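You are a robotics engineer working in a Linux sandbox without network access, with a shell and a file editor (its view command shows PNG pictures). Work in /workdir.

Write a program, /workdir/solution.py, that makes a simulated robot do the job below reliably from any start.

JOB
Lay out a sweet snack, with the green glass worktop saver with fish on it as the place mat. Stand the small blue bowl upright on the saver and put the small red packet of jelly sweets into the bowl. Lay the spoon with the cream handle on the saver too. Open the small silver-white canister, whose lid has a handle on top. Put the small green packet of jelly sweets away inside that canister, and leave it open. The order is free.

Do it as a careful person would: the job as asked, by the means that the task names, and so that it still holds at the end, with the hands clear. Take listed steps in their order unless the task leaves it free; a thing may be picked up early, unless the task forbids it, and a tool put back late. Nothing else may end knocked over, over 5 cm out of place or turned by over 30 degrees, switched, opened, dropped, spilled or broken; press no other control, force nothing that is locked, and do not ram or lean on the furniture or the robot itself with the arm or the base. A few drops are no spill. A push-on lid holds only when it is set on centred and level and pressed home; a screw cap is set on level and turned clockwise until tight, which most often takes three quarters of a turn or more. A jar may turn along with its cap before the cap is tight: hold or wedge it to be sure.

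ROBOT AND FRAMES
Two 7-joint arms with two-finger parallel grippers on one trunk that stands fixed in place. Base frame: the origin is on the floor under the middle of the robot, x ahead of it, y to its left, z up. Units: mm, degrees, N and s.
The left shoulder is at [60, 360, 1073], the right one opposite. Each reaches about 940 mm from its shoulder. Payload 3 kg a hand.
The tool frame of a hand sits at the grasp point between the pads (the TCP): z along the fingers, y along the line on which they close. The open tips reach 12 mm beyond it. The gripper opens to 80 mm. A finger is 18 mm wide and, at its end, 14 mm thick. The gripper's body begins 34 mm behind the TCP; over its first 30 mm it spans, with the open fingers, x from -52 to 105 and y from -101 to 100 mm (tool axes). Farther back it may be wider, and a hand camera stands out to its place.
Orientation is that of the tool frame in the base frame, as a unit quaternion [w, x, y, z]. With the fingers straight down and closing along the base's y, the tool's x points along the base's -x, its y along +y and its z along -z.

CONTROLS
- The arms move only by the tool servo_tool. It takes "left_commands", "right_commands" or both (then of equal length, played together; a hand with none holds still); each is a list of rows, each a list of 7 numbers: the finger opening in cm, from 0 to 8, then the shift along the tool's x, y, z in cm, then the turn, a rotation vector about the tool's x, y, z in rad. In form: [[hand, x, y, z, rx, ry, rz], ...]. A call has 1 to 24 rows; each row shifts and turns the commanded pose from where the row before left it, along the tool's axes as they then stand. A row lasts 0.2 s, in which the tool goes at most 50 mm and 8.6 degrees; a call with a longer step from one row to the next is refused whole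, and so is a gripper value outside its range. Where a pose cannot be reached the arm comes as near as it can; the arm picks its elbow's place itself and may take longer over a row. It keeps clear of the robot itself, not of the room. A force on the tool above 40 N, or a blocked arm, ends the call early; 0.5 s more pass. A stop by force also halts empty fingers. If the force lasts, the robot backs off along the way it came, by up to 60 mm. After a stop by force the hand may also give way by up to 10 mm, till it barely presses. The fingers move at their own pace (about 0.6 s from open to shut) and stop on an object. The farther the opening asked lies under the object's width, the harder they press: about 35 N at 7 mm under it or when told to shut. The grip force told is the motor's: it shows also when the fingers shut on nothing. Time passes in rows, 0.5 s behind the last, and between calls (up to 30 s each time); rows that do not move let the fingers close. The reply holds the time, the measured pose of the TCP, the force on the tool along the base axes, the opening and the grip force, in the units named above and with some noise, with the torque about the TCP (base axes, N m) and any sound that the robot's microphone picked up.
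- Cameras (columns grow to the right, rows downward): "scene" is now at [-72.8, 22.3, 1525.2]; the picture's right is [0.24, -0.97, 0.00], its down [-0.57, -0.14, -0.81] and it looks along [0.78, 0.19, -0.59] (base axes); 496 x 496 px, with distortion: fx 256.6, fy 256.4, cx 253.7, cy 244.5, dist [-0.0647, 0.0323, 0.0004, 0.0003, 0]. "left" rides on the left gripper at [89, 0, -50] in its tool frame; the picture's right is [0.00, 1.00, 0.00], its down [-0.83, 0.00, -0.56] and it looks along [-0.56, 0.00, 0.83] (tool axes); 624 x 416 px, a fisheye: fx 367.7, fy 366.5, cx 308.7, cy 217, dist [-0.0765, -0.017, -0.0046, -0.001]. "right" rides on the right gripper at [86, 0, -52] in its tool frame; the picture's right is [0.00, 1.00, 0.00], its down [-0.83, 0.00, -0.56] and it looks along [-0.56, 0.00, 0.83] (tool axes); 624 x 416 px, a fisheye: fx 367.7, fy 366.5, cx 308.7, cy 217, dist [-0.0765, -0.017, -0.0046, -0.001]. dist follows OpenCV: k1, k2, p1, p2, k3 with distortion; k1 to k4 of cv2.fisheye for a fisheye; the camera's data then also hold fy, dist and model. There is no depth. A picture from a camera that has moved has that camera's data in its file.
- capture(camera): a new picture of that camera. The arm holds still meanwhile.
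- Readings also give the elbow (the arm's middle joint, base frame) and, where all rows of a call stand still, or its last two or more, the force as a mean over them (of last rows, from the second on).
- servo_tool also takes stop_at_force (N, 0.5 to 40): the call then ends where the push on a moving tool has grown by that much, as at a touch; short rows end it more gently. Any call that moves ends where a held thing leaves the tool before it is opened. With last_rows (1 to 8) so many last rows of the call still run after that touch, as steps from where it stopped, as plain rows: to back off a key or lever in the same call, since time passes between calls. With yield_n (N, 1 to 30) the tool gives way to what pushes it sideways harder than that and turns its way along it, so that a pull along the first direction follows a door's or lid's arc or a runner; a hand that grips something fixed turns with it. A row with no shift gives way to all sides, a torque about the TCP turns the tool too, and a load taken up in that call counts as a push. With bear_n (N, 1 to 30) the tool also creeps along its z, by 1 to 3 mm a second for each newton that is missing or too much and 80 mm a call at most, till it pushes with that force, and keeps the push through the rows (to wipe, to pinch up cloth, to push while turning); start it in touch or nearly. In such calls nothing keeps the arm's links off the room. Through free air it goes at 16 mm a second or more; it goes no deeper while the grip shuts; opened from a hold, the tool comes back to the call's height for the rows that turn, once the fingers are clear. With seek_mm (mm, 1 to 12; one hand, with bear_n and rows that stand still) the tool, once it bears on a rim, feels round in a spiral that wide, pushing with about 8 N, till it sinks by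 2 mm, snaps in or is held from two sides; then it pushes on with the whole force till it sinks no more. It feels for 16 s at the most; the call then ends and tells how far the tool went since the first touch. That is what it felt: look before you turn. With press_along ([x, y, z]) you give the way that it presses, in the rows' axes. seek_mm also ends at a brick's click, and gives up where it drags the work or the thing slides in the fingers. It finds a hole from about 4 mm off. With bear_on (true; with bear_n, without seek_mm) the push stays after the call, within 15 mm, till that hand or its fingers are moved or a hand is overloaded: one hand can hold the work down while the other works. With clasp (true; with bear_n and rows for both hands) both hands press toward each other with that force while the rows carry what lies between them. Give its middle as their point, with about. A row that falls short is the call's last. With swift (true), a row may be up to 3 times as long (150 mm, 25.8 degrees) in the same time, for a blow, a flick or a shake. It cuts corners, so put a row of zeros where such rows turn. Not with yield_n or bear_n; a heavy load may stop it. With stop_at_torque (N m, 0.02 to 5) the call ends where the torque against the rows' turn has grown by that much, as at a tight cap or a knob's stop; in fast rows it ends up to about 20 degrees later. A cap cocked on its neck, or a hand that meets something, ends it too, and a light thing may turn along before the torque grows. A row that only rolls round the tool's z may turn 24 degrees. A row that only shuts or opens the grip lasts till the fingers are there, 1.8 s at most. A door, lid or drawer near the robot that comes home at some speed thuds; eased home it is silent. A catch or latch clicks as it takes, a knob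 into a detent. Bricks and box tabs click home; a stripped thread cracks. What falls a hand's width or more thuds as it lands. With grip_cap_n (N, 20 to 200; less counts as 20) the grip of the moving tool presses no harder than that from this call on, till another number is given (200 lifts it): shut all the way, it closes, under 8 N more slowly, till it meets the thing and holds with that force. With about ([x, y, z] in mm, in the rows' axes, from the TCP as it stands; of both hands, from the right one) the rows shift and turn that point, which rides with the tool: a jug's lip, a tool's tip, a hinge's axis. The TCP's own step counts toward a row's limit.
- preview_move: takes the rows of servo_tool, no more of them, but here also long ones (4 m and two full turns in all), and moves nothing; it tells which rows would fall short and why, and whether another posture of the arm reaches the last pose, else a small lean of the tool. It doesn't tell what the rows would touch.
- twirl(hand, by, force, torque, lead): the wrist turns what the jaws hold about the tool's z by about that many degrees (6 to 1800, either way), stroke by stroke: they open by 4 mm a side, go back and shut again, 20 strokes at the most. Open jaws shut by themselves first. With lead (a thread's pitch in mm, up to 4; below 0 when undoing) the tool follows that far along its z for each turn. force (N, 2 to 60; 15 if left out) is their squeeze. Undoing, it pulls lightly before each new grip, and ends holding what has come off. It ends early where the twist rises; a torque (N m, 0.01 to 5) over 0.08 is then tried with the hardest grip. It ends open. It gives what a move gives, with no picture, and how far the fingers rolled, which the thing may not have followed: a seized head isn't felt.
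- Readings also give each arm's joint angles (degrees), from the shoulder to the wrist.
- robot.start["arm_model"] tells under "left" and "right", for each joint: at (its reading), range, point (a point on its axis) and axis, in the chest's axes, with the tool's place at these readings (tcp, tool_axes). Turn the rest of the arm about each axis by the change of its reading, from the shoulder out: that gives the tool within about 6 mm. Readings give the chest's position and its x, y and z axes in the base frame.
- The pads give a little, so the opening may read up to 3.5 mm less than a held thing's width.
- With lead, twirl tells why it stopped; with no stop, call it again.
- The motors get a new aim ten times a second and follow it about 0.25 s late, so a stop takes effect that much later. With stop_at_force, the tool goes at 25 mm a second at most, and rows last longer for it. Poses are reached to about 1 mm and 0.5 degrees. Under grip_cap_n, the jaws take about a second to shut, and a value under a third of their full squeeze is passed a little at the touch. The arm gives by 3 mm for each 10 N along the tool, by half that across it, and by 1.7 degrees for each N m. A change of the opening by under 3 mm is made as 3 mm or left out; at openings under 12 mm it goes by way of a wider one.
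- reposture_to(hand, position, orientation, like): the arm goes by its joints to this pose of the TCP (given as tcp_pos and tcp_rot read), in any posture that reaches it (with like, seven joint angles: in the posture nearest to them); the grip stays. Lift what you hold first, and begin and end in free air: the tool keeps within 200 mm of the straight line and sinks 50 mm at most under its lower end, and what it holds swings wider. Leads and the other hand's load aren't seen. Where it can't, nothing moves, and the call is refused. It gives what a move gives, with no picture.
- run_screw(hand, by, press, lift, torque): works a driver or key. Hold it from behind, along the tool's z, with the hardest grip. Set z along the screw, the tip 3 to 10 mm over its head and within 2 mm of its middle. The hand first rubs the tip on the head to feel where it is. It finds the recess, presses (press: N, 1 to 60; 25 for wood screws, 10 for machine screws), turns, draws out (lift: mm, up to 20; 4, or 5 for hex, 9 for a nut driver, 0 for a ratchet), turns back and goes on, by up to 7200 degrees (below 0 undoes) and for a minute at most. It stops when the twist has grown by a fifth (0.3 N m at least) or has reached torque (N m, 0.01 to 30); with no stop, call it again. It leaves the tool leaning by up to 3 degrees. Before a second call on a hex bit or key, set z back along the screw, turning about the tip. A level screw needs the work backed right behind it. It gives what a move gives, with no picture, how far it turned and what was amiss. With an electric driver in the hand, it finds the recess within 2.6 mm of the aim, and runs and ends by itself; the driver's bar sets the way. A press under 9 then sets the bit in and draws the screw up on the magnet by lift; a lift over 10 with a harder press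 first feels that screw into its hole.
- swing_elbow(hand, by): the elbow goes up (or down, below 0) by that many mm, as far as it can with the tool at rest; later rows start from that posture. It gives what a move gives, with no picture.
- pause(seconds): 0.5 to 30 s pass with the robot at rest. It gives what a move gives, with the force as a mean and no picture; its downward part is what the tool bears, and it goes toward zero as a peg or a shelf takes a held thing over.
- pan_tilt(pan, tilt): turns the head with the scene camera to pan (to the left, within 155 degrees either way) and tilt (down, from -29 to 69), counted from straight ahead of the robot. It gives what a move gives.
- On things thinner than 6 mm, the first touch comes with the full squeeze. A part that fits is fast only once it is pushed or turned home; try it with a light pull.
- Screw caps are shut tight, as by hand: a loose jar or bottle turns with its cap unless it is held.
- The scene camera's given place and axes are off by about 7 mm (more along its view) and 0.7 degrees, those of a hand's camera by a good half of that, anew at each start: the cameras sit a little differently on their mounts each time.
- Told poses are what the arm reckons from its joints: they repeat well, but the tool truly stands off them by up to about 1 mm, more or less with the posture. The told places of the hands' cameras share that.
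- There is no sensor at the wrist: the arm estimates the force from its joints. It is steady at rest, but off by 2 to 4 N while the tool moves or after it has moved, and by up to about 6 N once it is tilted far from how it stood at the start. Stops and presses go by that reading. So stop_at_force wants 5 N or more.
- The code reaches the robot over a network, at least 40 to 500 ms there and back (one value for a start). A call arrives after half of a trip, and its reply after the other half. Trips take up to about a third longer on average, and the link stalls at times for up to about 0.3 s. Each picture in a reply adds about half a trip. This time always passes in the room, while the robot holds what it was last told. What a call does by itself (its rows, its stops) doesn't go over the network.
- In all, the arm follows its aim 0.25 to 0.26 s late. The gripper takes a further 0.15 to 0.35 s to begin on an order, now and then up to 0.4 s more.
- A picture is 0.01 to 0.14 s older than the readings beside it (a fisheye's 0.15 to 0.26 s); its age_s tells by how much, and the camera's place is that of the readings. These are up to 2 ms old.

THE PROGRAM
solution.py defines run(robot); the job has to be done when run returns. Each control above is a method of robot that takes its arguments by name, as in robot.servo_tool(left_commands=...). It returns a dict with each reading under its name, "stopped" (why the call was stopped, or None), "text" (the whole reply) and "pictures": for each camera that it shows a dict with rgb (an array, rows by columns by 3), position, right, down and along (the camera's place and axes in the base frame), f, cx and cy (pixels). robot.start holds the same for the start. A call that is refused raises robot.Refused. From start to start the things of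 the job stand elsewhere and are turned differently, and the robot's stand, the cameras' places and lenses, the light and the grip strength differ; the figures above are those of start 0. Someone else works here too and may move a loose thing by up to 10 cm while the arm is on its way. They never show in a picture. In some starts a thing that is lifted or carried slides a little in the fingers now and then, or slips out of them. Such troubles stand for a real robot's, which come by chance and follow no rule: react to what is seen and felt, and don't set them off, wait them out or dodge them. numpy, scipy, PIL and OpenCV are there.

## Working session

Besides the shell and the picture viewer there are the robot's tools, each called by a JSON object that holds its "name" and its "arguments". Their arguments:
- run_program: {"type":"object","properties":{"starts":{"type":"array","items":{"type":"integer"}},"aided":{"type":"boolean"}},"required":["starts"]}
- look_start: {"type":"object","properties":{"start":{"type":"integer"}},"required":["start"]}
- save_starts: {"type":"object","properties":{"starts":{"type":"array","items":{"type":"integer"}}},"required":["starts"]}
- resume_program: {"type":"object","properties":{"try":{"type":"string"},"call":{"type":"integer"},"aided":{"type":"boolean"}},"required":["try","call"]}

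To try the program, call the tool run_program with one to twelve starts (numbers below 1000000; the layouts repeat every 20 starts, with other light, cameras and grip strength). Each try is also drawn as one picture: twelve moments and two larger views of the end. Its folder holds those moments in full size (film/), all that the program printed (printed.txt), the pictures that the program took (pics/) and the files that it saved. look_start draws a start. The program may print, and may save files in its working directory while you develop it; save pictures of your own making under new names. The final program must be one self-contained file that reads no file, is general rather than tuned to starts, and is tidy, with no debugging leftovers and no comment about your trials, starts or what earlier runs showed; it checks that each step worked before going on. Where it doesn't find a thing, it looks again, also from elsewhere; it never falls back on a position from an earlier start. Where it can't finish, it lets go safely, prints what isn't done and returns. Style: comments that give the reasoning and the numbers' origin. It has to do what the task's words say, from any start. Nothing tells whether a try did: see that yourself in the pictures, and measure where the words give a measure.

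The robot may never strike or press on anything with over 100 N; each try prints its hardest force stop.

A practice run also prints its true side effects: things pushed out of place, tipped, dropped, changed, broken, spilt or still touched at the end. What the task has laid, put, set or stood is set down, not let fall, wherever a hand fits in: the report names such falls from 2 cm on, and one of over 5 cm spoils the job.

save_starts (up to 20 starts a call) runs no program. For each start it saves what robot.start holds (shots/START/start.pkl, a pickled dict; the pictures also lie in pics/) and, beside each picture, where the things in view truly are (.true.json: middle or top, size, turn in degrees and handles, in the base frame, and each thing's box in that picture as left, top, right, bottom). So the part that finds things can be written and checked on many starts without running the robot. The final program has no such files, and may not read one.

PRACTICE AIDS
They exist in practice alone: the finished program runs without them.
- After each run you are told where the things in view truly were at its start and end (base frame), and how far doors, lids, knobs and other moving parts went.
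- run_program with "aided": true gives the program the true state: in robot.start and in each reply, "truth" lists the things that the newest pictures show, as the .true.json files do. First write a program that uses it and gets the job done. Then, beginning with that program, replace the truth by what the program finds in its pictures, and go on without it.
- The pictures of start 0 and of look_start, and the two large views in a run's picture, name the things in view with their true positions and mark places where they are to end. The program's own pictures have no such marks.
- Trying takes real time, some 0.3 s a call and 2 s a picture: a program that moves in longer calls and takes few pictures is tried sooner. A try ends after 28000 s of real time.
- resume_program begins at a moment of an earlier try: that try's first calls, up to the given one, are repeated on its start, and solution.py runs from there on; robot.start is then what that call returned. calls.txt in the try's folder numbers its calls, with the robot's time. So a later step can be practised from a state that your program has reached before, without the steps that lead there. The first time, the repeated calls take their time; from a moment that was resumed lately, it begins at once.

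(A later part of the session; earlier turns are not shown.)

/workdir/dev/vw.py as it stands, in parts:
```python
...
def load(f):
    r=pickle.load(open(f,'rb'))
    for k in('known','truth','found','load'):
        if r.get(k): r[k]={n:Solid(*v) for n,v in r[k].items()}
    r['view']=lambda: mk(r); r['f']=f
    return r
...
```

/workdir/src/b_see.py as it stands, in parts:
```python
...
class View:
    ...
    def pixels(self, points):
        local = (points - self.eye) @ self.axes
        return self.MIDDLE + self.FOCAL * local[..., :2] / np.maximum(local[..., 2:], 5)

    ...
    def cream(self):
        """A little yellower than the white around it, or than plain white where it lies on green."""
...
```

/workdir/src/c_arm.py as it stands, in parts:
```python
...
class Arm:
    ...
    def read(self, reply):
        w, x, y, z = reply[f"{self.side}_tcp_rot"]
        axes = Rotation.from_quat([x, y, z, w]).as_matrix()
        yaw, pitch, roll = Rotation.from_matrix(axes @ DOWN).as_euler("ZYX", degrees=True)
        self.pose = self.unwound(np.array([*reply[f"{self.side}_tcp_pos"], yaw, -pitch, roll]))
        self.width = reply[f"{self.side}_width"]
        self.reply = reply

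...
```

View /workdir/runs/011_start30/film.png

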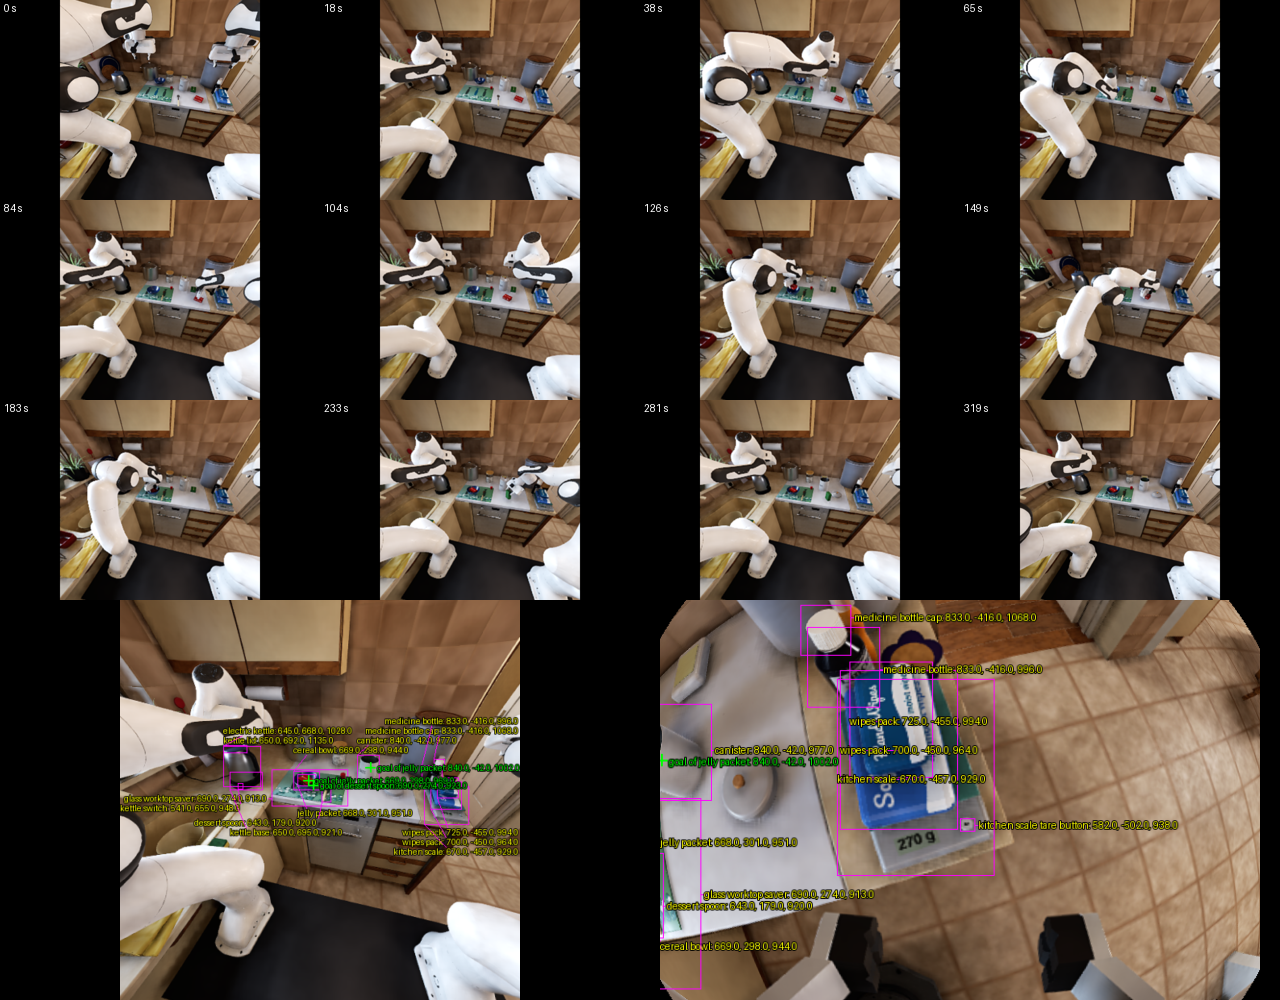

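```bash
cd /workdir; for s in 21 25 27 29 30; do echo "=== $s"; grep -B4 -A0 "slipped" runs/011_start$s/printed.txt | cut -c1-175; done
```

```text
=== 21
   #103 t219 r rows 9 g p [679.6 -92.9 991.8] q [   4   18   18  118  -45   15 -130] w 60.0 F [-1.6, -1.5, -1.0] 
   #104 t221 r rows 1  p [679.8 -93.4 991.9] q [   3   18   18  118  -45   15 -130] w 30.0 F [-1.1, -1.1, -1.2] 
TAKE green packet ('right', array([679.8, -93.4, 991.9,  10.2,  33.9,   0.2]), 30.0) t 220.8
   #105 t222 r rows 18  p [ 679.1  -93.1 1072.7] q [  -3   11   26  117  -30   22 -144] w 0.0 F [0.2, -1.8, 0.7] stopped in row 5 (right hand): the held thing left the tool; t
Setback: the green packet slipped out of the right hand.
--
   #112 t236 r rows 9 g p [679.1 -91.7 992. ] q [   4   18   17  118  -46   15 -129] w 60.0 F [-1.2, -0.1, 2.3] 
   #113 t237 r rows 1  p [679.  -91.6 992.1] q [   4   18   17  118  -46   15 -129] w 29.6 F [-1.0, 0.0, 2.4] 
TAKE green packet ('right', array([679. , -91.6, 992.1,  10.1,  33.9,  -0.2]), 29.6) t 237.4
   #114 t239 r rows 18  p [ 679.7  -92.7 1085.3] q [  -2   10   26  116  -29   24 -144] w 0.0 F [0.2, -1.0, 1.2] stopped in row 5 (right hand): the held thing left the tool; t
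Setback: the green packet slipped out of the right hand.
=== 25
   #22 t50 l rows 10 g p [646.8 -39.7 924.3] q [  48   38  -17   86   12   57 -154] w 30.4 F [-0.2, 0.2, -0.1] 
   #23 t52 l rows 1  p [646.7 -39.6 924.1] q [  48   38  -17   86   12   57 -154] w 13.2 F [-0.2, 0.2, 0.0] 
TAKE spoon ('left', array([646.7, -39.6, 924.1,  -1.6,  -0.1,  -0. ]), 13.2) t 51.5
   #24 t53 l rows 18  p [646.1 -38.6 985. ] q [  47   34  -17   84   10   63 -153] w 0.0 F [0.8, 0.7, -0.4] stopped in row 6 (left hand): the held thing left the tool; the com
Setback: the spoon slipped out of the left hand.
=== 27
   #38 t88 l rows 9 g p [835.2 256.6 957.6] q [  0  39  10  85 -15  36 -73] w 35.7 F [1.4, -1.0, 2.1] 
   #39 t89 l rows 1  p [835.3 256.5 958.5] q [  0  39  10  85 -15  36 -73] w 6.1 F [1.7, -1.8, 2.5] 
TAKE bowl ('left', array([835.3, 256.5, 958.5,  89.8,   0.6, -21.1]), 6.1) t 89.3
   #40 t92 l rows 20  p [ 834.5  258.1 1073. ] q [ -1  32  12  79 -13  49 -75] w 0.0 F [1.1, -1.2, -0.4] stopped in row 6 (left hand): the held thing left the tool; the comman
Setback: the bowl slipped out of the left hand.
--
   #142 t331 r rows 9 g p [680.3 -50.8 992.7] q [  14   28   16   93  -17   56 -112] w 60.5 F [-1.9, -0.9, -1.1] 
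   #143 t333 r rows 1  p [680.3 -50.7 992.9] q [  14   28   16   93  -17   56 -112] w 29.6 F [-1.8, -0.9, -1.1] 
TAKE green packet ('right', array([680.3, -50.7, 992.9, -30.1,   8.2,   0.2]), 29.6) t 333.1
   #144 t335 r rows 18  p [ 680.2  -51.1 1085.8] q [  14   24   17   86  -15   68 -115] w 0.0 F [-2.3, -1.3, -0.8] stopped in row 5 (right hand): the held thing left the tool;
Setback: the green packet slipped out of the right hand.
=== 29
   #18 t46 l rows 8  p [643.7 416.6 956.1] q [  20   16  -26  117    9   49 -180] w 12.9 F [2.6, -1.7, 0.7] 
 LOOK #19 l [644 417 956  11   0   0] cpu 0.2: HELD spoon [ 1. -1. 15.] tilt []
   #20 t48 l rows 2  p [643.8 416.5 954.6] q [  20   16  -26  117    9   49 -180] w 12.9 F [2.8, -1.7, 0.7] 
   #21 t51 l rows 16 g p [644.3 416.6 937.5] q [  19   18  -25  118   10   47 -181] w 0.0 F [1.8, -3.0, 1.9] stopped in row 8 (left hand): the held thing left the tool; the co
Setback: the spoon slipped out of the left hand.
=== 30
   #12 t30 l rows 9 g p [586.2   0.3 923.7] q [  43   25   -9  107    5   48 -143] w 30.1 F [0.2, -0.9, 0.5] 
   #13 t32 l rows 1  p [586.3   0.2 923.8] q [  43   25   -9  107    5   48 -143] w 13.3 F [0.2, -0.7, 0.4] 
TAKE spoon ('left', array([586.3,   0.2, 923.8,   6.2,  -0. ,   0. ]), 13.3) t 31.6
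   #14 t35 l rows 19  p [636.6 230.9 952.8] q [  28   16  -16  117    6   48 -168] w 0.0 F [0.2, 1.5, 2.3] stopped in row 13 (left hand): the held thing left the tool; the com
Setback: the spoon slipped out of the left hand.
--
   #100 t204 r rows 10 g p [ 810.  -162.3  928.6] q [  11   40    1  101  -25   -7 -159] w 79.8 F [-1.4, 0.7, -0.9] 
   #101 t205 r rows 1  p [ 809.9 -162.4  928.1] q [  10   40    1  101  -25   -7 -159] w 64.4 F [-0.8, 0.1, -0.7] 
TAKE green packet ('right', array([ 809.9, -162.4,  928.1,   15.7,   45.3,    0.1]), 64.4) t 205.0
   #102 t207 r rows 22  p [ 810.  -162.8 1069.5] q [   0   27   14  101  -20    8 -167] w 0.0 F [-1.7, 1.0, -2.0] stopped in row 7 (right hand): the held thing left the tool; 
Setback: the green packet slipped out of the right hand.
```

```bash
cd /workdir; grep -B26 -A14 "keeps changing" runs/011_start30/printed.txt | cut -c1-190; echo; grep -B16 -A12 "no room" runs/011_start33/printed.txt | cut -c1-190
```

```text
   #47 t104 r rows 19  p [ 606.7  -92.8 1279.9] q [  12  -11   16  114  -24   40 -139] w 79.8 F [-0.4, -0.4, -1.8] 
 LOOK #48 r [ 607  -93 1280    1   42    0] cpu 1.3: saver 0,-2 -1d | bowl 2,-3 | spoon 3,2 4d | red p -0,1 0d | green -4,2 0d | lid -1,0 | canis -1,0 | bottl -1,-1
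   #49 t109 r rows 12  p [ 520.6 -469.6 1280.7] q [   2  -38  -12  138  -21   39 -159] w 79.8 F [-0.5, -0.5, 0.0] 
   #50 t113 l rows 18  p [ 657.3  -91.5 1020.9] q [ 43  41 -10  66   7  74 -86] w 32.2 F [-1.3, 1.1, 0.4] 
   #51 t114 l rows 1  p [ 657.3  -91.3 1020.8] q [ 43  41 -10  66   7  74 -86] w 80.1 F [-1.4, 1.2, 0.6] 
 LOOK #52 l [ 657  -91 1021   60    0    0] cpu 1.0: red p -0,3 0d
   #53 t117 l rows 3  p [657.5 -88.6 976.7] q [ 43  42  -9  70   7  68 -86] w 80.1 F [0.2, -0.7, 1.0] 
   #54 t120 l rows 10 g p [658.4 -89.1 930.1] q [ 44  45 -10  72   8  63 -87] w 80.1 F [-0.5, -0.9, 2.1] 
   #55 t122 l rows 1  p [658.4 -89.  930.1] q [ 44  45 -10  72   8  63 -87] w 59.8 F [-0.4, -1.2, 2.2] 
TAKE red packet ('left', array([658.4, -89. , 930.1,  60.3,   0.1,   0.1]), 59.8) t 121.5
   #56 t126 l rows 21  p [ 669.3  301.4 1015. ] q [  26   15  -22  109    6   58 -118] w 59.8 F [-0.3, 0.0, -0.2] 
 LOOK #57 l [ 669  301 1015   60    0    0] cpu 0.5: HELD red packet [1. 2. 1.] tilt [0] | bottl -4,11
   #58 t129 l rows 5  p [ 632.2  241.8 1045.2] q [  30    8  -19  113    3   60 -111] w 59.8 F [-0.4, 2.0, -0.7] 
 LOOK #59 l [ 632  242 1045   60    0    0] cpu 0.6: bowl -2,2 | HELD red packet [1. 3. 0.] tilt [0] | bottl -4,7
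   #60 t131 l rows 5  p [ 667.3  298.3 1014.2] q [  25   15  -21  109    6   58 -118] w 59.8 F [0.6, -0.3, 2.1] 
 LOOK #61 l [ 667  298 1014   60    0    0] cpu 0.6: HELD red packet [1. 2. 0.] tilt [0] | bottl -1,2
   #62 t133 l rows 5  p [ 630.8  238.2 1045.1] q [  30    8  -18  113    3   60 -110] w 59.8 F [-0.2, 0.3, -0.6] 
 LOOK #63 l [ 631  238 1045   60    0    0] cpu 0.6: bowl -3,2 | HELD red packet [ 2.  2. -0.] tilt [0] | bottl -5,8
   #64 t136 l rows 5  p [ 665.   299.6 1015.3] q [  24   14  -20  110    6   57 -118] w 59.8 F [-0.8, 0.5, 1.5] 
 LOOK #65 l [ 665  300 1015   60    0    0] cpu 0.5: HELD red packet [1. 2. 0.] tilt [0] | bottl -1,3
   #66 t138 l rows 5  p [ 630.3  239.3 1045. ] q [  28    8  -17  113    3   60 -110] w 59.8 F [1.7, 1.1, -0.9] 
 LOOK #67 l [ 630  239 1045   60    0    0] cpu 0.8: bowl -2,2 | HELD red packet [ 1.  2. -0.] tilt [0] | bottl -5,8
   #68 t141 l rows 5  p [ 666.2  299.5 1014.8] q [  26   14  -22  109    6   57 -118] w 59.8 F [0.6, 0.3, -1.8] 
 LOOK #69 l [ 666  300 1015   60    0    0] cpu 0.5: HELD red packet [ 1.  2. -0.] tilt [0] | bottl -1,1
   #70 t143 l rows 5  p [ 631.2  238.2 1046.2] q [  31    8  -20  113    3   60 -110] w 59.8 F [1.4, 1.8, 0.1] 
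 LOOK #71 l [ 631  238 1046   60    0    0] cpu 0.7: bowl -2,1 | HELD red packet [1. 2. 0.] tilt [0] | bottl -4,6
Setback: the place for the red packet keeps changing.
   #72 t147 l rows 14  p [656.  -70.4 955.4] q [ 42  41  -9  76   7  64 -88] w 59.8 F [-1.0, -0.3, -0.2] 
 LOOK #73 l [656 -70 955  60   0   0] cpu 0.2: HELD red packet [1. 2. 0.] tilt [0]
   #74 t149 l rows 2  p [657.3 -71.1 955.5] q [ 42  41  -9  75   6  64 -87] w 59.8 F [-1.2, 0.1, 0.6] 
   #75 t152 l rows 16 g p [657.5 -70.8 930.1] q [ 42  42  -8  77   6  61 -87] w 59.8 F [-1.8, 0.3, 1.4] stopped in row 13 (left hand): the force on the tool changed by as much as was asked; 
PUT red packet left [657.5 -70.8 930.1  60.   -0.1  -0.1] foot 909.8 F [-1.8, 0.3, 1.4]
   #76 t153 l rows 1  p [657.5 -70.8 930.1] q [ 42  42  -8  77   6  61 -87] w 79.8 F [-1.8, 0.5, 1.4] 
   #77 t155 l rows 5 g p [657.5 -70.8 955.3] q [ 42  41  -8  76   6  64 -87] w 79.8 F [0.1, -0.7, 1.6] 
   #78 t156 l rows 3  p [657.3 -70.6 999.7] q [ 41  38  -8  73   5  69 -87] w 79.8 F [0.3, -0.3, 0.9] 
   #79 t159 l rows 13  p [ 608.7  -70.5 1280.2] q [  47    6   -5   93  -30   49 -131] w 79.8 F [1.8, 4.2, 0.8] 
 LOOK #80 l [ 609  -70 1280   -7   42    0] cpu 1.0: saver -3,2 0d | bowl -2,1 | red p 1,2 0d | green -2,5 0d | lid -0,3 | canis -0,3 | bottl -1,3 | jar at [988 165 985]
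   #81 t164 l rows 13  p [ 657.8  -72.3 1020.7] q [ 41  38  -7  71   5  71 -86] w 79.8 F [-1.1, 1.8, 1.9] 
 LOOK #82 l [ 658  -72 1021   61    0    0] cpu 1.1: red p -0,2 -0d
   #83 t167 l rows 3  p [655.7 -71.  976.3] q [ 42  39  -9  75   6  66 -88] w 79.8 F [0.1, 2.1, 2.2] 
   #84 t169 l rows 10 g p [656.  -71.3 931.5] q [ 42  42  -8  78   6  61 -87] w 79.8 F [-0.1, 0.8, 1.5] 

 LOOK #30 l [622 406 988  90   0 -20] cpu 0.2: HELD bowl [  2. -13.   4.] tilt []
   #31 t75 l rows 2  p [622.  405.8 990.7] q [-11   2   6 137   5  20 -99] w 3.6 F [1.3, 0.8, -4.0] 
   #32 t78 l rows 16 g p [622.  406.7 964.8] q [ -11    5    6  138    6   16 -100] w 3.6 F [0.3, 1.6, -1.7] stopped in row 13 (left hand): the force on the tool changed by as much as was as
PUT bowl left [622.  406.7 964.8  90.5  -0.8 -21.4] foot 915.2 F [0.3, 1.6, -1.7]
   #33 t80 l rows 1  p [622.3 406.8 964.2] q [ -11    5    6  138    6   17 -100] w 29.6 F [-0.3, 0.4, -1.1] 
   #34 t82 l rows 6 g p [613.2 407.1 987.5] q [ -11    1    6  139    6   20 -100] w 29.6 F [0.3, 1.5, -0.4] 
   #35 t83 l rows 3  p [ 596.6  407.4 1029.5] q [ -11   -6    6  140    7   26 -101] w 29.6 F [0.5, 0.5, -0.7] 
   #36 t87 l rows 14  p [ 639.8  407.3 1280.6] q [  -4  -17    0  122  -14   34 -161] w 29.6 F [-0.3, 1.3, -1.6] 
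 LOOK #37 l [ 640  407 1281   14   42    1] cpu 0.9: saver -1,3 -0d | bowl 0,4 | spoon -1,3 -0d | red p -0,6 0d | bottl -0,4 | jar at [989 271 985]
   #38 t94 l rows 14  p [ 751.2   97.2 1020.5] q [  6  36  17  77   1  64 -71] w 29.6 F [-0.2, -0.1, -0.6] 
   #39 t96 l rows 1  p [ 751.4   97.6 1020.1] q [  6  36  17  77   1  64 -71] w 80.0 F [0.4, 0.2, -1.0] 
 LOOK #40 l [ 751   98 1020   90  -12    0] cpu 1.3: red p 0,3 -0d
   #41 t100 l rows 3  p [751.1  86.5 975.7] q [  7  39  17  78   1  60 -71] w 80.0 F [1.9, -0.2, -1.2] 
   #42 t103 l rows 10 g p [751.3  76.6 930.8] q [  8  43  17  79   0  55 -71] w 80.0 F [-0.5, 1.6, -1.3] 
   #43 t105 l rows 1  p [750.9  76.7 930.1] q [  8  43  16  79   0  55 -70] w 65.1 F [0.2, 0.2, -1.9] 
TAKE red packet ('left', array([750.9,  76.7, 930.1,  89.9, -11.8,   0.2]), 65.1) t 105.0
Setback: there is no room for the red packet.
   #44 t110 l rows 20  p [686.8 -20.  955.6] q [ 13  39  20  82  -2  56 -70] w 65.1 F [1.3, -0.7, -1.9] 
 LOOK #45 l [687 -20 956  80 -12   0] cpu 0.2: HELD red packet [ 5.  2. -0.] tilt [0]
   #46 t112 l rows 2  p [686.5 -20.2 954.9] q [ 13  39  20  83  -2  56 -70] w 65.1 F [0.7, -0.2, -2.3] 
   #47 t116 l rows 16 g p [685.7 -20.5 930.1] q [ 14  41  20  84  -2  54 -70] w 65.0 F [0.6, -0.2, -0.9] stopped in row 13 (left hand): the force on the tool changed by as much as was asked;
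PUT red packet left [685.7 -20.5 930.1  79.8 -11.8   0.3] foot 909.9 F [0.6, -0.2, -0.9]
   #48 t117 l rows 1  p [685.8 -20.5 930.1] q [ 14  41  20  84  -2  54 -70] w 80.0 F [0.9, -0.4, -1.2] 
   #49 t119 l rows 6 g p [686.9 -15.2 954.4] q [ 13  39  21  83  -2  56 -70] w 80.0 F [1.4, -1.1, -1.0] 
   #50 t120 l rows 3  p [688.4  -6.7 999. ] q [ 12  36  21  82  -1  61 -71] w 80.0 F [0.7, -0.5, -1.3] 
   #51 t124 l rows 15  p [ 632.1  -39.6 1280.3] q [  16    7   24   93  -34   49 -130] w 80.0 F [0.1, 1.0, -1.4] 
 LOOK #52 l [ 632  -40 1280   -6   42    0] cpu 1.0: saver 1,6 -1d | bowl 3,-0 | spoon 0,6 -0d | red p 2,2 0d | green -1,5 0d | lid 1,2 | canis 1,2 | bottl at [801 216 931] | jar at [994 276
   #53 t130 l rows 13  p [ 678.3  -39.4 1020.4] q [ 19  39  21  71 -13  72 -74] w 80.0 F [0.3, 0.6, -1.8] 
 LOOK #54 l [ 678  -39 1020   67    0    0] cpu 1.2: red p 0,2 -0d
```

```bash
cd /workdir; cat dev/ev.py dev/vw.py dev/t8.py; grep -A12 "LOOK #45" runs/011_start27/printed.txt | cut -c1-200; grep "LOOK #88" runs/011_start24/printed.txt; grep -E "LOOK #(95|156)" runs/011_start30/printed.txt
```

```text
exec(open('/workdir/dev/vw.py').read().split("if __name__")[0])
NAMES=('saver','bowl','spoon','red packet','green packet','lid','canister','bottle top','jar')
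def judge(r,found,v,quiet=False):
    th=r['truth'] or {}; msg=[]; nbad=nmiss=0
    for n in NAMES:
        f,t=found.get(n),th.get(n)
        if n==r['held']: continue
        if f is not None and t is not None:
            e=f.centre-t.centre; ey=0 if f.rounded else wrap(f.yaw-t.yaw) if n=='spoon' else wrap(2*(f.yaw-t.yaw))/2
            bad=length(e)>14 or (abs(ey)>12 and f.size[2]<80) or (f.size!=t.size).any()
            if n in PACKETS and f.rounded: bad=length(e[:2])>35
            nbad+=bad
            if n in PACKETS and f.size[2]>80 and (f.size==t.size).all(): ey=0
            if bad or not quiet or (n in PACKETS and not f.rounded and length(e)>6): msg.append(f"{n[:5]}{'!!' if bad else ''} {e[0]:.0f},{e[1]:.0f}"+(f",z{e[2]:.0f}" if abs(e[2])>2 else '')+('' if f.rounded else f" {ey:.0f}d"))
        elif f is not None:
            k=r['known'].get(n); odd=k is not None and apart(f,k)>25
            if odd or not quiet: msg.append(f"{n[:5]}{'??' if odd else ''} at {f.centre.round().astype(int)}")
        elif t is not None:
            sh=v.mean(v.light,t)[1] if (t.centre-v.eye)@v.axes[:,2]>0 else 0
            if sh>0.8 and not(n=='lid' and 0): msg.append(f"[{n[:5]} missed {sh:.1f}]"); nmiss+=1
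    return msg,nbad,nmiss
def one(f,quiet):
    r=load(f); v=r['view'](); t0=time.time(); found=sightings(v,r['known'],r['held'],r.get('lost',set())); dt=time.time()-t0
    msg,b,m=judge(r,found,r['view'](),quiet)
    if 'worktop' in found and r.get('corner'):
        e=found['worktop'].corners().min(0)[:2]-r['corner']
        if length(e)>12 or not quiet: msg.append(f'corner {e}')
    return f"{f[14:17]}:{f[-7:-4]} z{r['pose'][2]:.0f} {r['held'] or ''}: "+' | '.join(msg),len(msg),b,m
if __name__=='__main__':
    from multiprocessing import Pool
    quiet='-q' in sys.argv; fs=[]
    for a in sys.argv[1:]:
        if a=='-q': continue
        fs+= [path(a)] if ':' in a else sorted(glob.glob(f'/workdir/runs/{int(a):03d}_*/view*.pkl'))
    B=Mi=0
    with Pool(2) as p:
        for s,n,b,m in p.imap(partial(one,quiet=quiet),fs):
            B+=b; Mi+=m
            if n: print(s)
    print('views',len(fs),'bad',B,'missed',Mi)
import pickle,glob,sys,json,time
import numpy as np
exec(''.join(open(f).read() for f in sorted(glob.glob('/workdir/src/*.py'))))
sys.path.insert(0,'/workdir/dev'); from mont import mont
np.set_printoptions(suppress=True,linewidth=200,legacy='1.25',precision=2)
def load(f):
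    r=pickle.load(open(f,'rb'))
    for k in('known','truth','found','load'):
        if r.get(k): r[k]={n:Solid(*v) for n,v in r[k].items()}
    r['view']=lambda: mk(r); r['f']=f
    return r
def mk(r):
    v=View(r['pic'],r['pose'],r['width'],r['shift'])
    if r['held']: v.hide(r['load']['l'].out_of(r['pose']))
    return v
def rgb(v):
    g=v.light+5.18; im=np.exp(np.dstack([g+v.red,g,g+v.blue]))-8
    im=np.clip(im,0,255); im[~v.valid]=im[~v.valid]*0.4+(60,0,60)
    return np.ascontiguousarray(im.astype(np.uint8))
def wire(im,v,s,col):
    if (s.centre-v.eye)@v.axes[:,2]>0: cv2.polylines(im,[cv2.convexHull(v.pixels(s.corners()).round().astype(np.int32))],True,col,1)
def ev(e): return np.dstack([(np.clip(e,0,1)*255).astype(np.uint8)]*3)
def path(a):
    if a.endswith('.pkl'): return a
    run,n=a.split(':'); return glob.glob(f'/workdir/runs/{int(run):03d}_*/view{int(n):03d}.pkl')[0]
if __name__=='__main__':
    ims=[]
    for a in sys.argv[3:]:
        r=load(path(a)); im=r['pic']['rgb'].copy(); cv2.putText(im,a,(5,20),0,0.6,(255,255,0),2); ims.append(im)
    mont(ims,'/workdir/v/a.png',int(sys.argv[1]),float(sys.argv[2]))
exec(open('/workdir/dev/vw.py').read().split("if __name__")[0])
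ims=[]
for arg in sys.argv[1:]:
    a,*es=arg.split(',')
    r=load(path(a)); v=r['view'](); im=rgb(v); f=sightings(r['view'](),r['known'],r['held'],r.get('lost',set()))
    for n,s in (r['truth'] or {}).items(): wire(im,v,s,(255,255,0))
    for n,s in f.items():
        if n not in fixtures(0,0): wire(im,v,s,(255,0,255))
    cv2.putText(im,a,(5,20),0,0.6,(255,255,0),2)
    ims+=[im[:520]]+[ev(getattr(v,e)()*v.valid)[:520] for e in es]
mont(ims,'/workdir/v/a.png',min(len(ims),2 if len(ims)<7 else 3),1 if len(ims)<7 else 0.8)
 LOOK #45 l [ 753  258 1042   90    0  -21] cpu 0.5: saver!! 65,-51 -90d | bowl 2,2,z5 | bottl -1,4 | jar at [970 143 985]
   #46 t105 l rows 3  p [767.7 256.6 998.7] q [ -2  24  12 103 -14  33 -72] w 36.0 F [2.3, 0.0, 1.1] 
   #47 t107 l rows 9 g p [783.3 256.8 956.6] q [ -1  30  10 100 -16  30 -70] w 36.0 F [-0.1, -0.7, -0.1] 
   #48 t108 l rows 1  p [783.4 257.  956.1] q [ -1  31  10 100 -16  30 -70] w 3.7 F [-0.4, 0.1, 0.7] 
TAKE bowl ('left', array([783.4, 257. , 956.1,  90.3,   0.1, -20.7]), 3.7) t 108.5
   #49 t111 l rows 8  p [745.8 197.9 986.7] q [  3  24  11 106 -18  32 -64] w 3.7 F [1.3, 0.3, -0.8] 
 LOOK #50 l [746 198 987  90   0 -21] cpu 0.2: HELD bowl [ 5. -6. -4.] tilt []
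   #51 t113 l rows 2  p [746.  198.1 986.7] q [  3  24  11 106 -18  32 -64] w 3.7 F [1.4, 0.4, -0.6] 
   #52 t117 l rows 16 g p [744.7 198.3 956. ] q [  4  26  10 106 -19  29 -62] w 3.7 F [1.6, 0.3, 0.8] stopped in row 16 (left hand): the force on the tool changed by as much as was asked; the commande
PUT bowl left [744.7 198.3 956.   90.5   0.2 -20.7] foot 909.7 F [1.6, 0.3, 0.8]
   #53 t118 l rows 1  p [744.8 198.3 956.2] q [  4  26  10 106 -19  29 -62] w 29.6 F [1.8, 0.1, 1.9] 
   #54 t120 l rows 6 g p [736.1 198.1 978.8] q [  4  23  11 108 -18  30 -62] w 29.6 F [1.5, 0.3, -0.1] 
   #55 t122 l rows 3  p [ 720.   197.8 1021.8] q [  3  17  12 110 -16  35 -64] w 29.6 F [1.2, -1.2, -0.7] 
 LOOK #88 r [ 623  -84 1081  -30    8    0] cpu 0.9: bowl 1,-2 | spoon!! -56,-119 -102d | green -1,0 61d | lid -1,-0
 LOOK #95 l [ 618  303 1280    9   42    1] cpu 0.4: saver -0,3 1d | bowl -0,4 | spoon!! 17,3 2d | red p 1,1,z-7 | lid 3,5 | canis 3,5 | bottl 2,6 | jar at [985 166 985]
 LOOK #156 l [ 601  181 1280    2   42    0] cpu 0.4: saver -2,4 1d | bowl -2,4 | spoon!! 19,4 1d | red p -1,1,z-7 | green 3,6,z22 | lid at [ 751 -197  932] | canis 3,7 | bottl 0,5
```

```bash
cd /workdir; python3 dev/t8.py runs/011_start27/view045.pkl,sea_green runs/011_start24/view088.pkl,cream runs/011_start30/view156.pkl,cream; sed -n '/#40 /,/#75 /p' runs/011_start27/printed.txt | grep -v "^   #" | cut -c1-220
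```

```text
Setback: the bowl slipped out of the left hand.
 LOOK #42 l [ 700  256 1280    7   42    0] cpu 1.0: saver 2,3 1d | bowl 3,3,z5 | spoon 2,3 2d | red p 3,4 0d | green 6,8 -0d | bottl 2,3 | jar at [985 137 985]
 LOOK #45 l [ 753  258 1042   90    0  -21] cpu 0.5: saver!! 65,-51 -90d | bowl 2,2,z5 | bottl -1,4 | jar at [970 143 985]
TAKE bowl ('left', array([783.4, 257. , 956.1,  90.3,   0.1, -20.7]), 3.7) t 108.5
 LOOK #50 l [746 198 987  90   0 -21] cpu 0.2: HELD bowl [ 5. -6. -4.] tilt []
PUT bowl left [744.7 198.3 956.   90.5   0.2 -20.7] foot 909.7 F [1.6, 0.3, 0.8]
 LOOK #57 l [ 700  199 1280    5   42    0] cpu 1.3: saver 4,3 1d | bowl 0,2 | red p 4,3 0d | green 6,7 -1d | bottl 3,2 | jar at [985 136 985]
 LOOK #60 l [ 710  206 1047   90    0  -21] cpu 0.7: bowl -2,3 | jar at [972 145 985]
TAKE bowl ('left', array([739.7, 204.9, 964.3,  90.1,  -0.2, -21. ]), 3.7) t 138.8
 LOOK #65 l [606 189 989  91   0 -21] cpu 0.2: HELD bowl [0. 2. 2.] tilt []
PUT bowl left [606.4 188.8 964.6  91.3  -0.2 -21.1] foot 916.3 F [0.0, -0.3, -1.3]
 LOOK #72 l [ 624  191 1281    3   42    0] cpu 1.5: saver -0,3 0d | bowl 2,3 | spoon 2,3 1d | red p 2,5 0d | green 4,9 1d | bottl 1,4
 LOOK #75 l [ 716  -23 1019   93  -12    0] cpu 0.8: red p 1,4 -0d
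```

View /workdir/v/a.png

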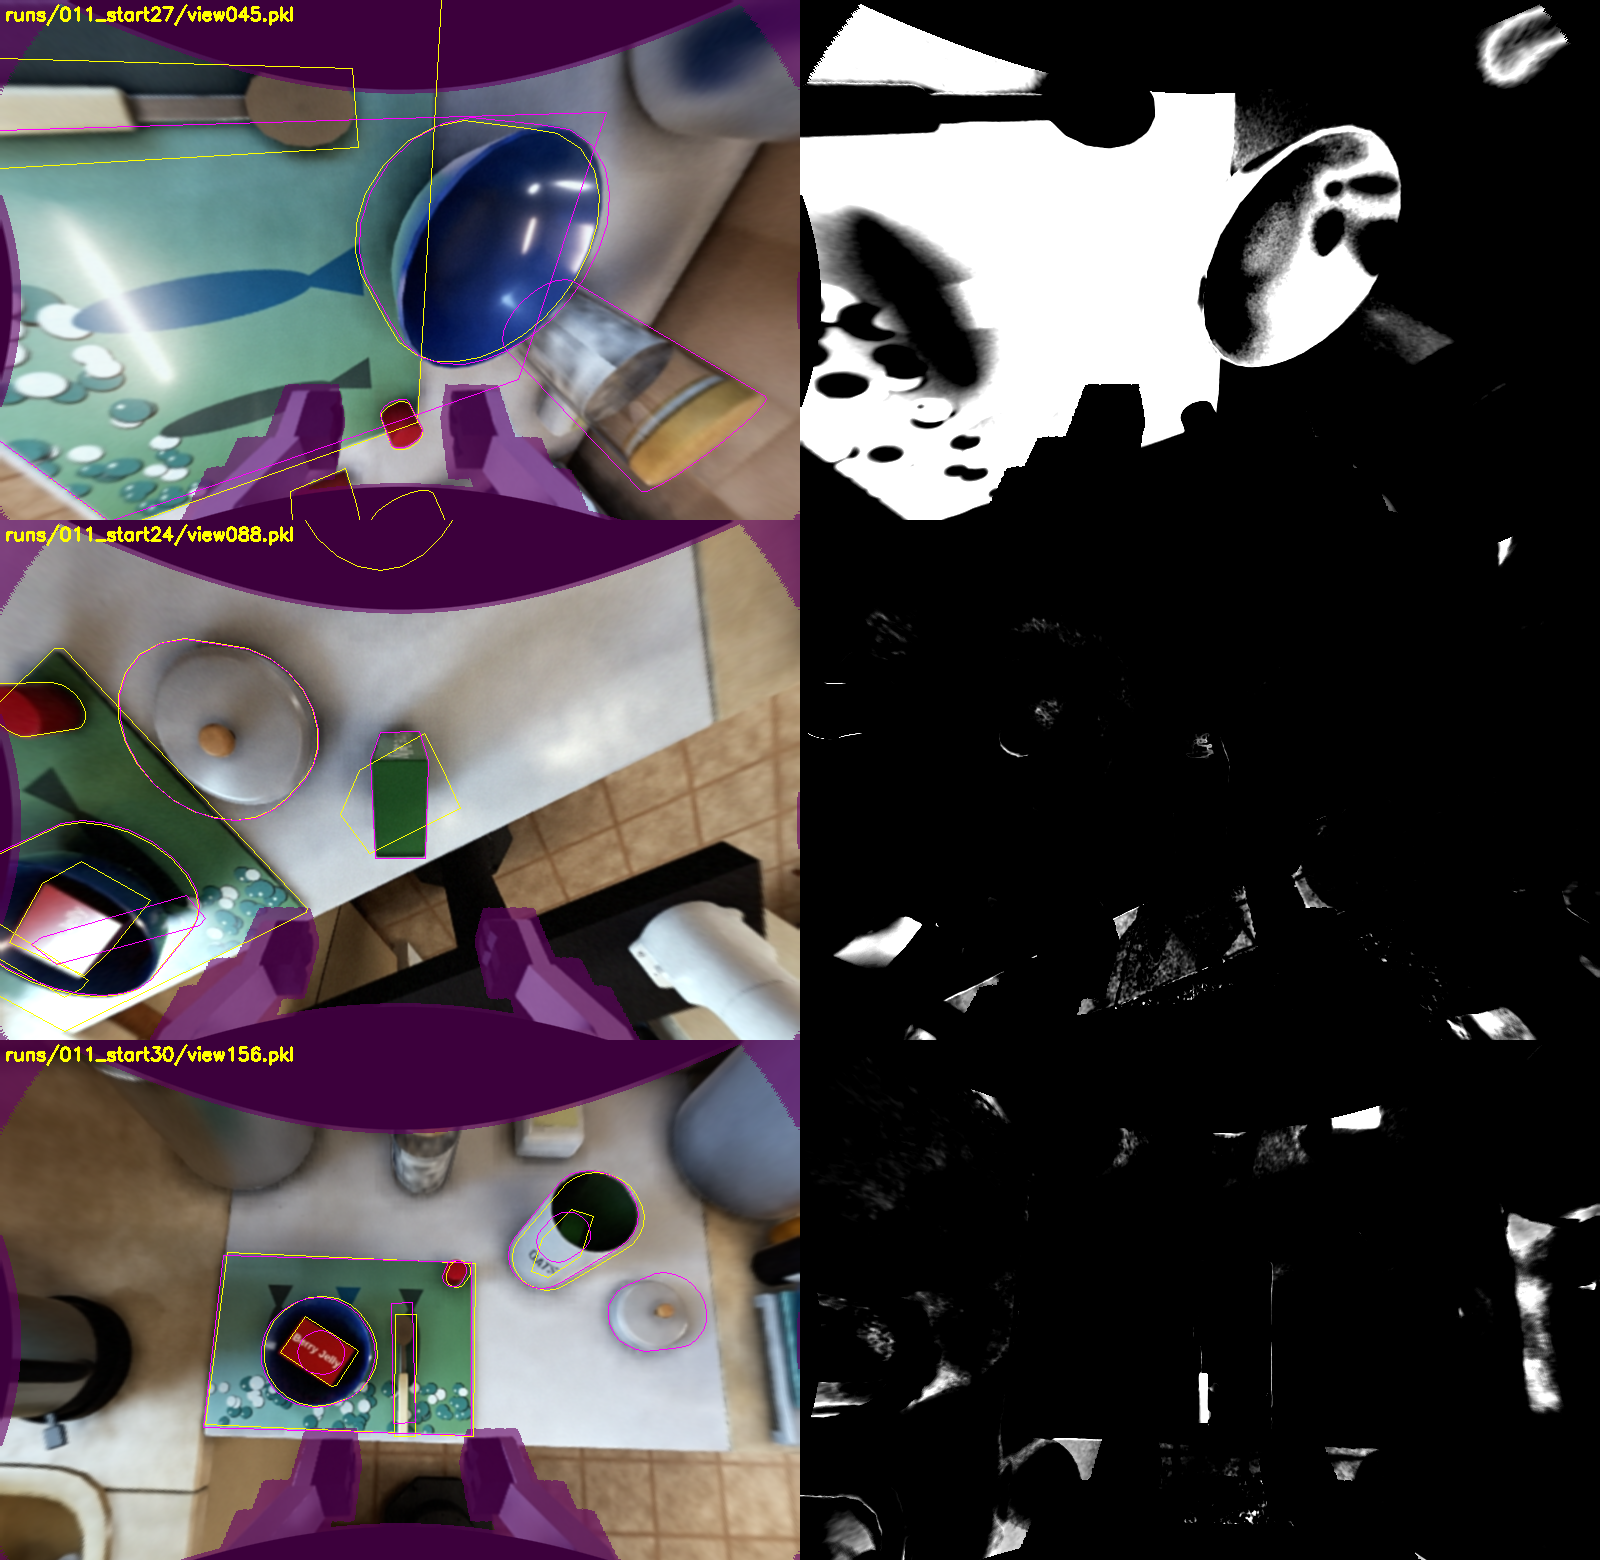

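```bash
cd /workdir; cat > /tmp/c.py <<'EOF'
exec(open('/workdir/dev/vw.py').read().split("if __name__")[0])
r=load('runs/011_start30/view156.pkl'); v=r['view']()
def around(values, scale):
    return cv2.medianBlur(np.clip(values * scale + 128, 0, 255).astype(np.uint8), 91) / np.float32(scale) - 128 / scale
ar,ab,al=around(v.red,400),around(v.blue,400),around(v.light,50)
s=r['truth']['spoon']
for d in range(-90,5,8):
    u=v.pixels(s.centre+d*s.axes[:,0]+(0,0,4)).round().astype(int); i=(u[1],u[0])
    print(d,np.array([v.light[i],v.red[i],v.blue[i],al[i],ar[i],ab[i],v.cream()[i]]))
EOF
python3 /tmp/c.py; python3 - <<'EOF'
import json,glob
for s in (9,29,15,35,7,27):
    for f in sorted(glob.glob(f'/workdir/shots/{s}/pics/*.true.json')):
        d=json.load(open(f)); d=d if isinstance(d,list) else d.get('things',d)
        for t in d:
            if t['name'] in('glass worktop saver','dessert spoon'): print(s,f[-20:],t['name'],t['centre'],t['yaw'])
EOF
```

```text
-90 [ 0.25 -0.03 -0.01 -0.42 -0.04 -0.18  0.  ]
-82 [ 0.29  0.01 -0.13 -0.36 -0.06 -0.16  0.  ]
-74 [ 0.3   0.01 -0.12 -0.3  -0.1  -0.16  0.  ]
-66 [ 0.29  0.01 -0.13 -0.26 -0.25 -0.15  1.  ]
-58 [ 0.28  0.02 -0.13 -0.24 -0.32 -0.15  1.  ]
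-50 [ 0.27  0.02 -0.14 -0.22 -0.32 -0.15  1.  ]
-42 [ 0.25  0.02 -0.14 -0.22 -0.32 -0.14  1.  ]
-34 [ 0.24  0.02 -0.16 -0.22 -0.32 -0.14  1.  ]
-26 [ 0.18  0.04 -0.18 -0.26 -0.32 -0.16  1.  ]
-18 [ 0.1   0.06 -0.22 -0.32 -0.32 -0.19  1.  ]
-10 [ 0.03  0.09 -0.26 -0.36 -0.32 -0.2   1.  ]
-2 [-0.03  0.11 -0.28 -0.38 -0.32 -0.22  1.  ]
9 s/000_left.true.json glass worktop saver [654.0, 315.0, 913.0] 4.0
9 s/000_left.true.json dessert spoon [620.0, -85.0, 914.0] -9.0
9 /000_right.true.json glass worktop saver [654.0, 315.0, 913.0] 4.0
9 /000_right.true.json dessert spoon [620.0, -85.0, 914.0] -9.0
9 /000_scene.true.json glass worktop saver [654.0, 315.0, 913.0] 4.0
9 /000_scene.true.json dessert spoon [620.0, -85.0, 914.0] -9.0
29 s/000_left.true.json glass worktop saver [654.0, 315.0, 913.0] 4.0
29 s/000_left.true.json dessert spoon [620.0, -85.0, 914.0] -9.0
29 /000_right.true.json glass worktop saver [654.0, 315.0, 913.0] 4.0
29 /000_right.true.json dessert spoon [620.0, -85.0, 914.0] -9.0
29 /000_scene.true.json glass worktop saver [654.0, 315.0, 913.0] 4.0
29 /000_scene.true.json dessert spoon [620.0, -85.0, 914.0] -9.0
15 s/000_left.true.json glass worktop saver [644.0, 423.0, 913.0] 2.0
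15 s/000_left.true.json dessert spoon [599.0, 102.0, 914.0] 90.0
15 /000_right.true.json glass worktop saver [644.0, 423.0, 913.0] 2.0
15 /000_right.true.json dessert spoon [599.0, 102.0, 914.0] 90.0
15 /000_scene.true.json glass worktop saver [644.0, 423.0, 913.0] 2.0
15 /000_scene.true.json dessert spoon [599.0, 102.0, 914.0] 90.0
35 s/000_left.true.json glass worktop saver [644.0, 423.0, 913.0] 2.0
35 s/000_left.true.json dessert spoon [599.0, 102.0, 914.0] 90.0
35 /000_right.true.json glass worktop saver [644.0, 423.0, 913.0] 2.0
35 /000_right.true.json dessert spoon [599.0, 102.0, 914.0] 90.0
35 /000_scene.true.json glass worktop saver [644.0, 423.0, 913.0] 2.0
35 /000_scene.true.json dessert spoon [599.0, 102.0, 914.0] 90.0
7 s/000_left.true.json glass worktop saver [690.0, 248.0, 913.0] 0.0
7 s/000_left.true.json dessert spoon [573.0, -77.0, 914.0] 79.0
7 /000_right.true.json glass worktop saver [690.0, 248.0, 913.0] 0.0
7 /000_right.true.json dessert spoon [573.0, -77.0, 914.0] 79.0
7 /000_scene.true.json glass worktop saver [690.0, 248.0, 913.0] 0.0
7 /000_scene.true.json dessert spoon [573.0, -77.0, 914.0] 79.0
27 s/000_left.true.json glass worktop saver [690.0, 248.0, 913.0] 0.0
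27 s/000_left.true.json dessert spoon [573.0, -77.0, 914.0] 79.0
27 /000_right.true.json glass worktop saver [690.0, 248.0, 913.0] 0.0
27 /000_right.true.json dessert spoon [573.0, -77.0, 914.0] 79.0
27 /000_scene.true.json glass worktop saver [690.0, 248.0, 913.0] 0.0
27 /000_scene.true.json dessert spoon [573.0, -77.0, 914.0] 79.0
```

```bash
cd /workdir; time python3 dev/ev.py 10 11 -q > /tmp/ev_before.txt; tail -1 /tmp/ev_before.txt; grep -c spoon /tmp/ev_before.txt; grep -E "spoon|saver|bowl" /tmp/ev_before.txt | cut -c1-150
```

```text
views 492 bad 11 missed 301
65
010:087 z1281 : [spoon missed 1.0] | [lid missed 0.9] | [canis missed 1.0]
010:095 z998 green packet: [spoon missed 0.9] | [bottl missed 1.0]
010:102 z1280 : [spoon missed 1.0] | [lid missed 0.9] | [canis missed 1.0]
010:119 z1281 : [spoon missed 1.0]
010:134 z1281 : [spoon missed 1.0]
010:136 z1279 : [spoon missed 1.0]
010:062 z1279 : [spoon missed 1.0]
010:072 z1280 : [spoon missed 1.0]
010:099 z1280 : [bowl missed 0.9]
010:116 z1280 : [spoon missed 1.0]
010:133 z1280 : [spoon missed 1.0]
010:148 z1279 : [spoon missed 1.0]
010:150 z1281 : [spoon missed 1.0]
010:004 z1281 : [saver missed 0.9] | [bowl missed 1.0] | [spoon missed 1.0] | [red p missed 0.8] | [green missed 1.0] | [lid missed 1.0] | [canis miss
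010:009 z1281 : [spoon missed 1.0]
010:013 z1279 : [spoon missed 1.0] | [green missed 1.0]
010:104 z990 : [spoon missed 0.8]
010:044 z1041 : [spoon missed 0.9] | [bottl missed 0.9]
010:091 z998 green packet: [bowl missed 0.9] | [red p missed 1.0] | [bottl missed 1.0]
010:095 z1281 : spoon!! -66,-23 -178d
010:168 z1016 red packet: [spoon missed 1.0]
011:046 z1014 red packet: [spoon missed 1.0] | [bottl missed 0.8]
011:098 z1280 : [spoon missed 1.0]
011:131 z1280 : [spoon missed 1.0]
011:133 z1280 : [spoon missed 1.0]
011:080 z999 green packet: [saver missed 0.9] | [bowl missed 1.0] | [spoon missed 1.0] | [red p missed 1.0] | [bottl missed 1.0]
011:085 z1280 : [spoon missed 1.0]
011:088 z1081 : spoon!! -56,-119 -102d | [red p missed 1.0] | [bottl missed 0.9]
011:101 z1280 : [spoon missed 1.0]
011:103 z1280 : [spoon missed 1.0]
011:004 z1281 : [saver missed 0.9] | [bowl missed 1.0] | [spoon missed 1.0] | [red p missed 1.0] | [green missed 1.0] | [lid missed 0.9] | [canis miss
011:007 z1280 : [saver missed 0.9] | [bowl missed 1.0] | [green missed 1.0] | [lid missed 1.0] | [canis missed 1.0] | [bottl missed 1.0]
011:009 z1280 : [saver missed 0.8] | [bowl missed 1.0] | [spoon missed 1.0] | [red p missed 1.0] | [green missed 1.0] | [lid missed 1.0] | [canis miss
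011:011 z1279 : [saver missed 0.9] | [bowl missed 1.0] | [green missed 1.0] | [lid missed 1.0] | [canis missed 1.0] | [bottl missed 1.0]
011:013 z1279 : [bowl missed 1.0] | [spoon missed 1.0] | [red p missed 1.0] | [green missed 1.0] | [lid missed 1.0] | [canis missed 1.0] | [bottl miss
011:044 z1041 : [spoon missed 0.9]
011:045 z1042 : saver!! 65,-51 -90d
011:114 z998 green packet: [spoon missed 0.8]
011:137 z1280 : [spoon missed 1.0]
011:140 z1081 : [spoon missed 0.9] | [red p missed 1.0]
011:154 z1150 green packet: bowl!! 10,-12
011:162 z1279 : [spoon missed 1.0]
011:164 z1280 : [spoon missed 1.0]
011:004 z1280 : [saver missed 0.9] | [bowl missed 1.0] | [spoon missed 1.0] | [red p missed 1.0] | [green missed 1.0] | [lid missed 1.0] | [canis miss
011:072 z1280 : [spoon missed 1.0]
011:088 z1280 : [spoon missed 1.0]
011:103 z1281 : [spoon missed 1.0]
011:105 z1281 : [spoon missed 1.0]
011:004 z1280 : [saver missed 0.9] | [bowl missed 1.0] | [spoon missed 1.0] | [red p missed 1.0] | [lid missed 1.0] | [canis missed 1.0] | [bottl miss
011:007 z1281 : [saver missed 0.9] | [bowl missed 1.0] | [red p missed 1.0] | [green missed 0.9] | [lid missed 1.0] | [canis missed 1.0] | [bottl miss
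011:023 z1279 : [spoon missed 1.0]
011:025 z1280 : [spoon missed 1.0] | [bottl missed 1.0]
011:083 z1280 : [spoon missed 1.0]
011:098 z1280 : [spoon missed 1.0] | [lid missed 1.0]
011:107 z1150 green packet: [spoon missed 1.0] | [lid missed 1.0]
011:115 z1280 : [spoon missed 1.0] | [lid missed 1.0]
011:117 z1280 : [bowl missed 0.9] | [spoon missed 1.0] | [lid missed 1.0]
011:016 z1281 : [spoon missed 1.0]
011:080 z1280 : [spoon missed 0.8]
011:095 z1280 : spoon!! 17,3 2d | [green missed 1.0]
011:104 z1279 : [bowl missed 0.9]
011:113 z1005 green packet: [bowl missed 0.8] | [red p missed 0.9] | [bottl missed 1.0]
011:136 z1279 : [spoon missed 0.9]
011:140 z1061 : [spoon missed 1.0]
011:152 z1281 : [spoon missed 0.8]
011:154 z1280 : [spoon missed 0.8]
011:156 z1280 : spoon!! 19,4 1d
011:025 z1041 : [spoon missed 1.0]
011:026 z1041 : [spoon missed 0.9]
011:004 z1280 : [saver missed 1.0] | [bowl missed 1.0] | [spoon missed 1.0] | [red p missed 1.0] | [green missed 1.0] | [lid missed 1.0] | [canis miss
011:007 z1280 : [saver missed 1.0] | [bowl missed 1.0] | [spoon missed 1.0] | [green missed 1.0] | [bottl missed 1.0]
011:009 z1280 : [saver missed 1.0] | [bowl missed 1.0] | [spoon missed 1.0] | [red p missed 1.0] | [green missed 1.0] | [lid missed 1.0] | [canis miss
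011:011 z1279 : [saver missed 1.0] | [bowl missed 1.0] | [spoon missed 1.0] | [green missed 1.0] | [bottl missed 1.0]
011:013 z1281 : [saver missed 1.0] | [bowl missed 1.0] | [spoon missed 1.0] | [red p missed 1.0] | [lid missed 1.0] | [canis missed 1.0] | [bottl miss
real	3m6.757s
user	6m4.663s
sys	0m3.051s
```

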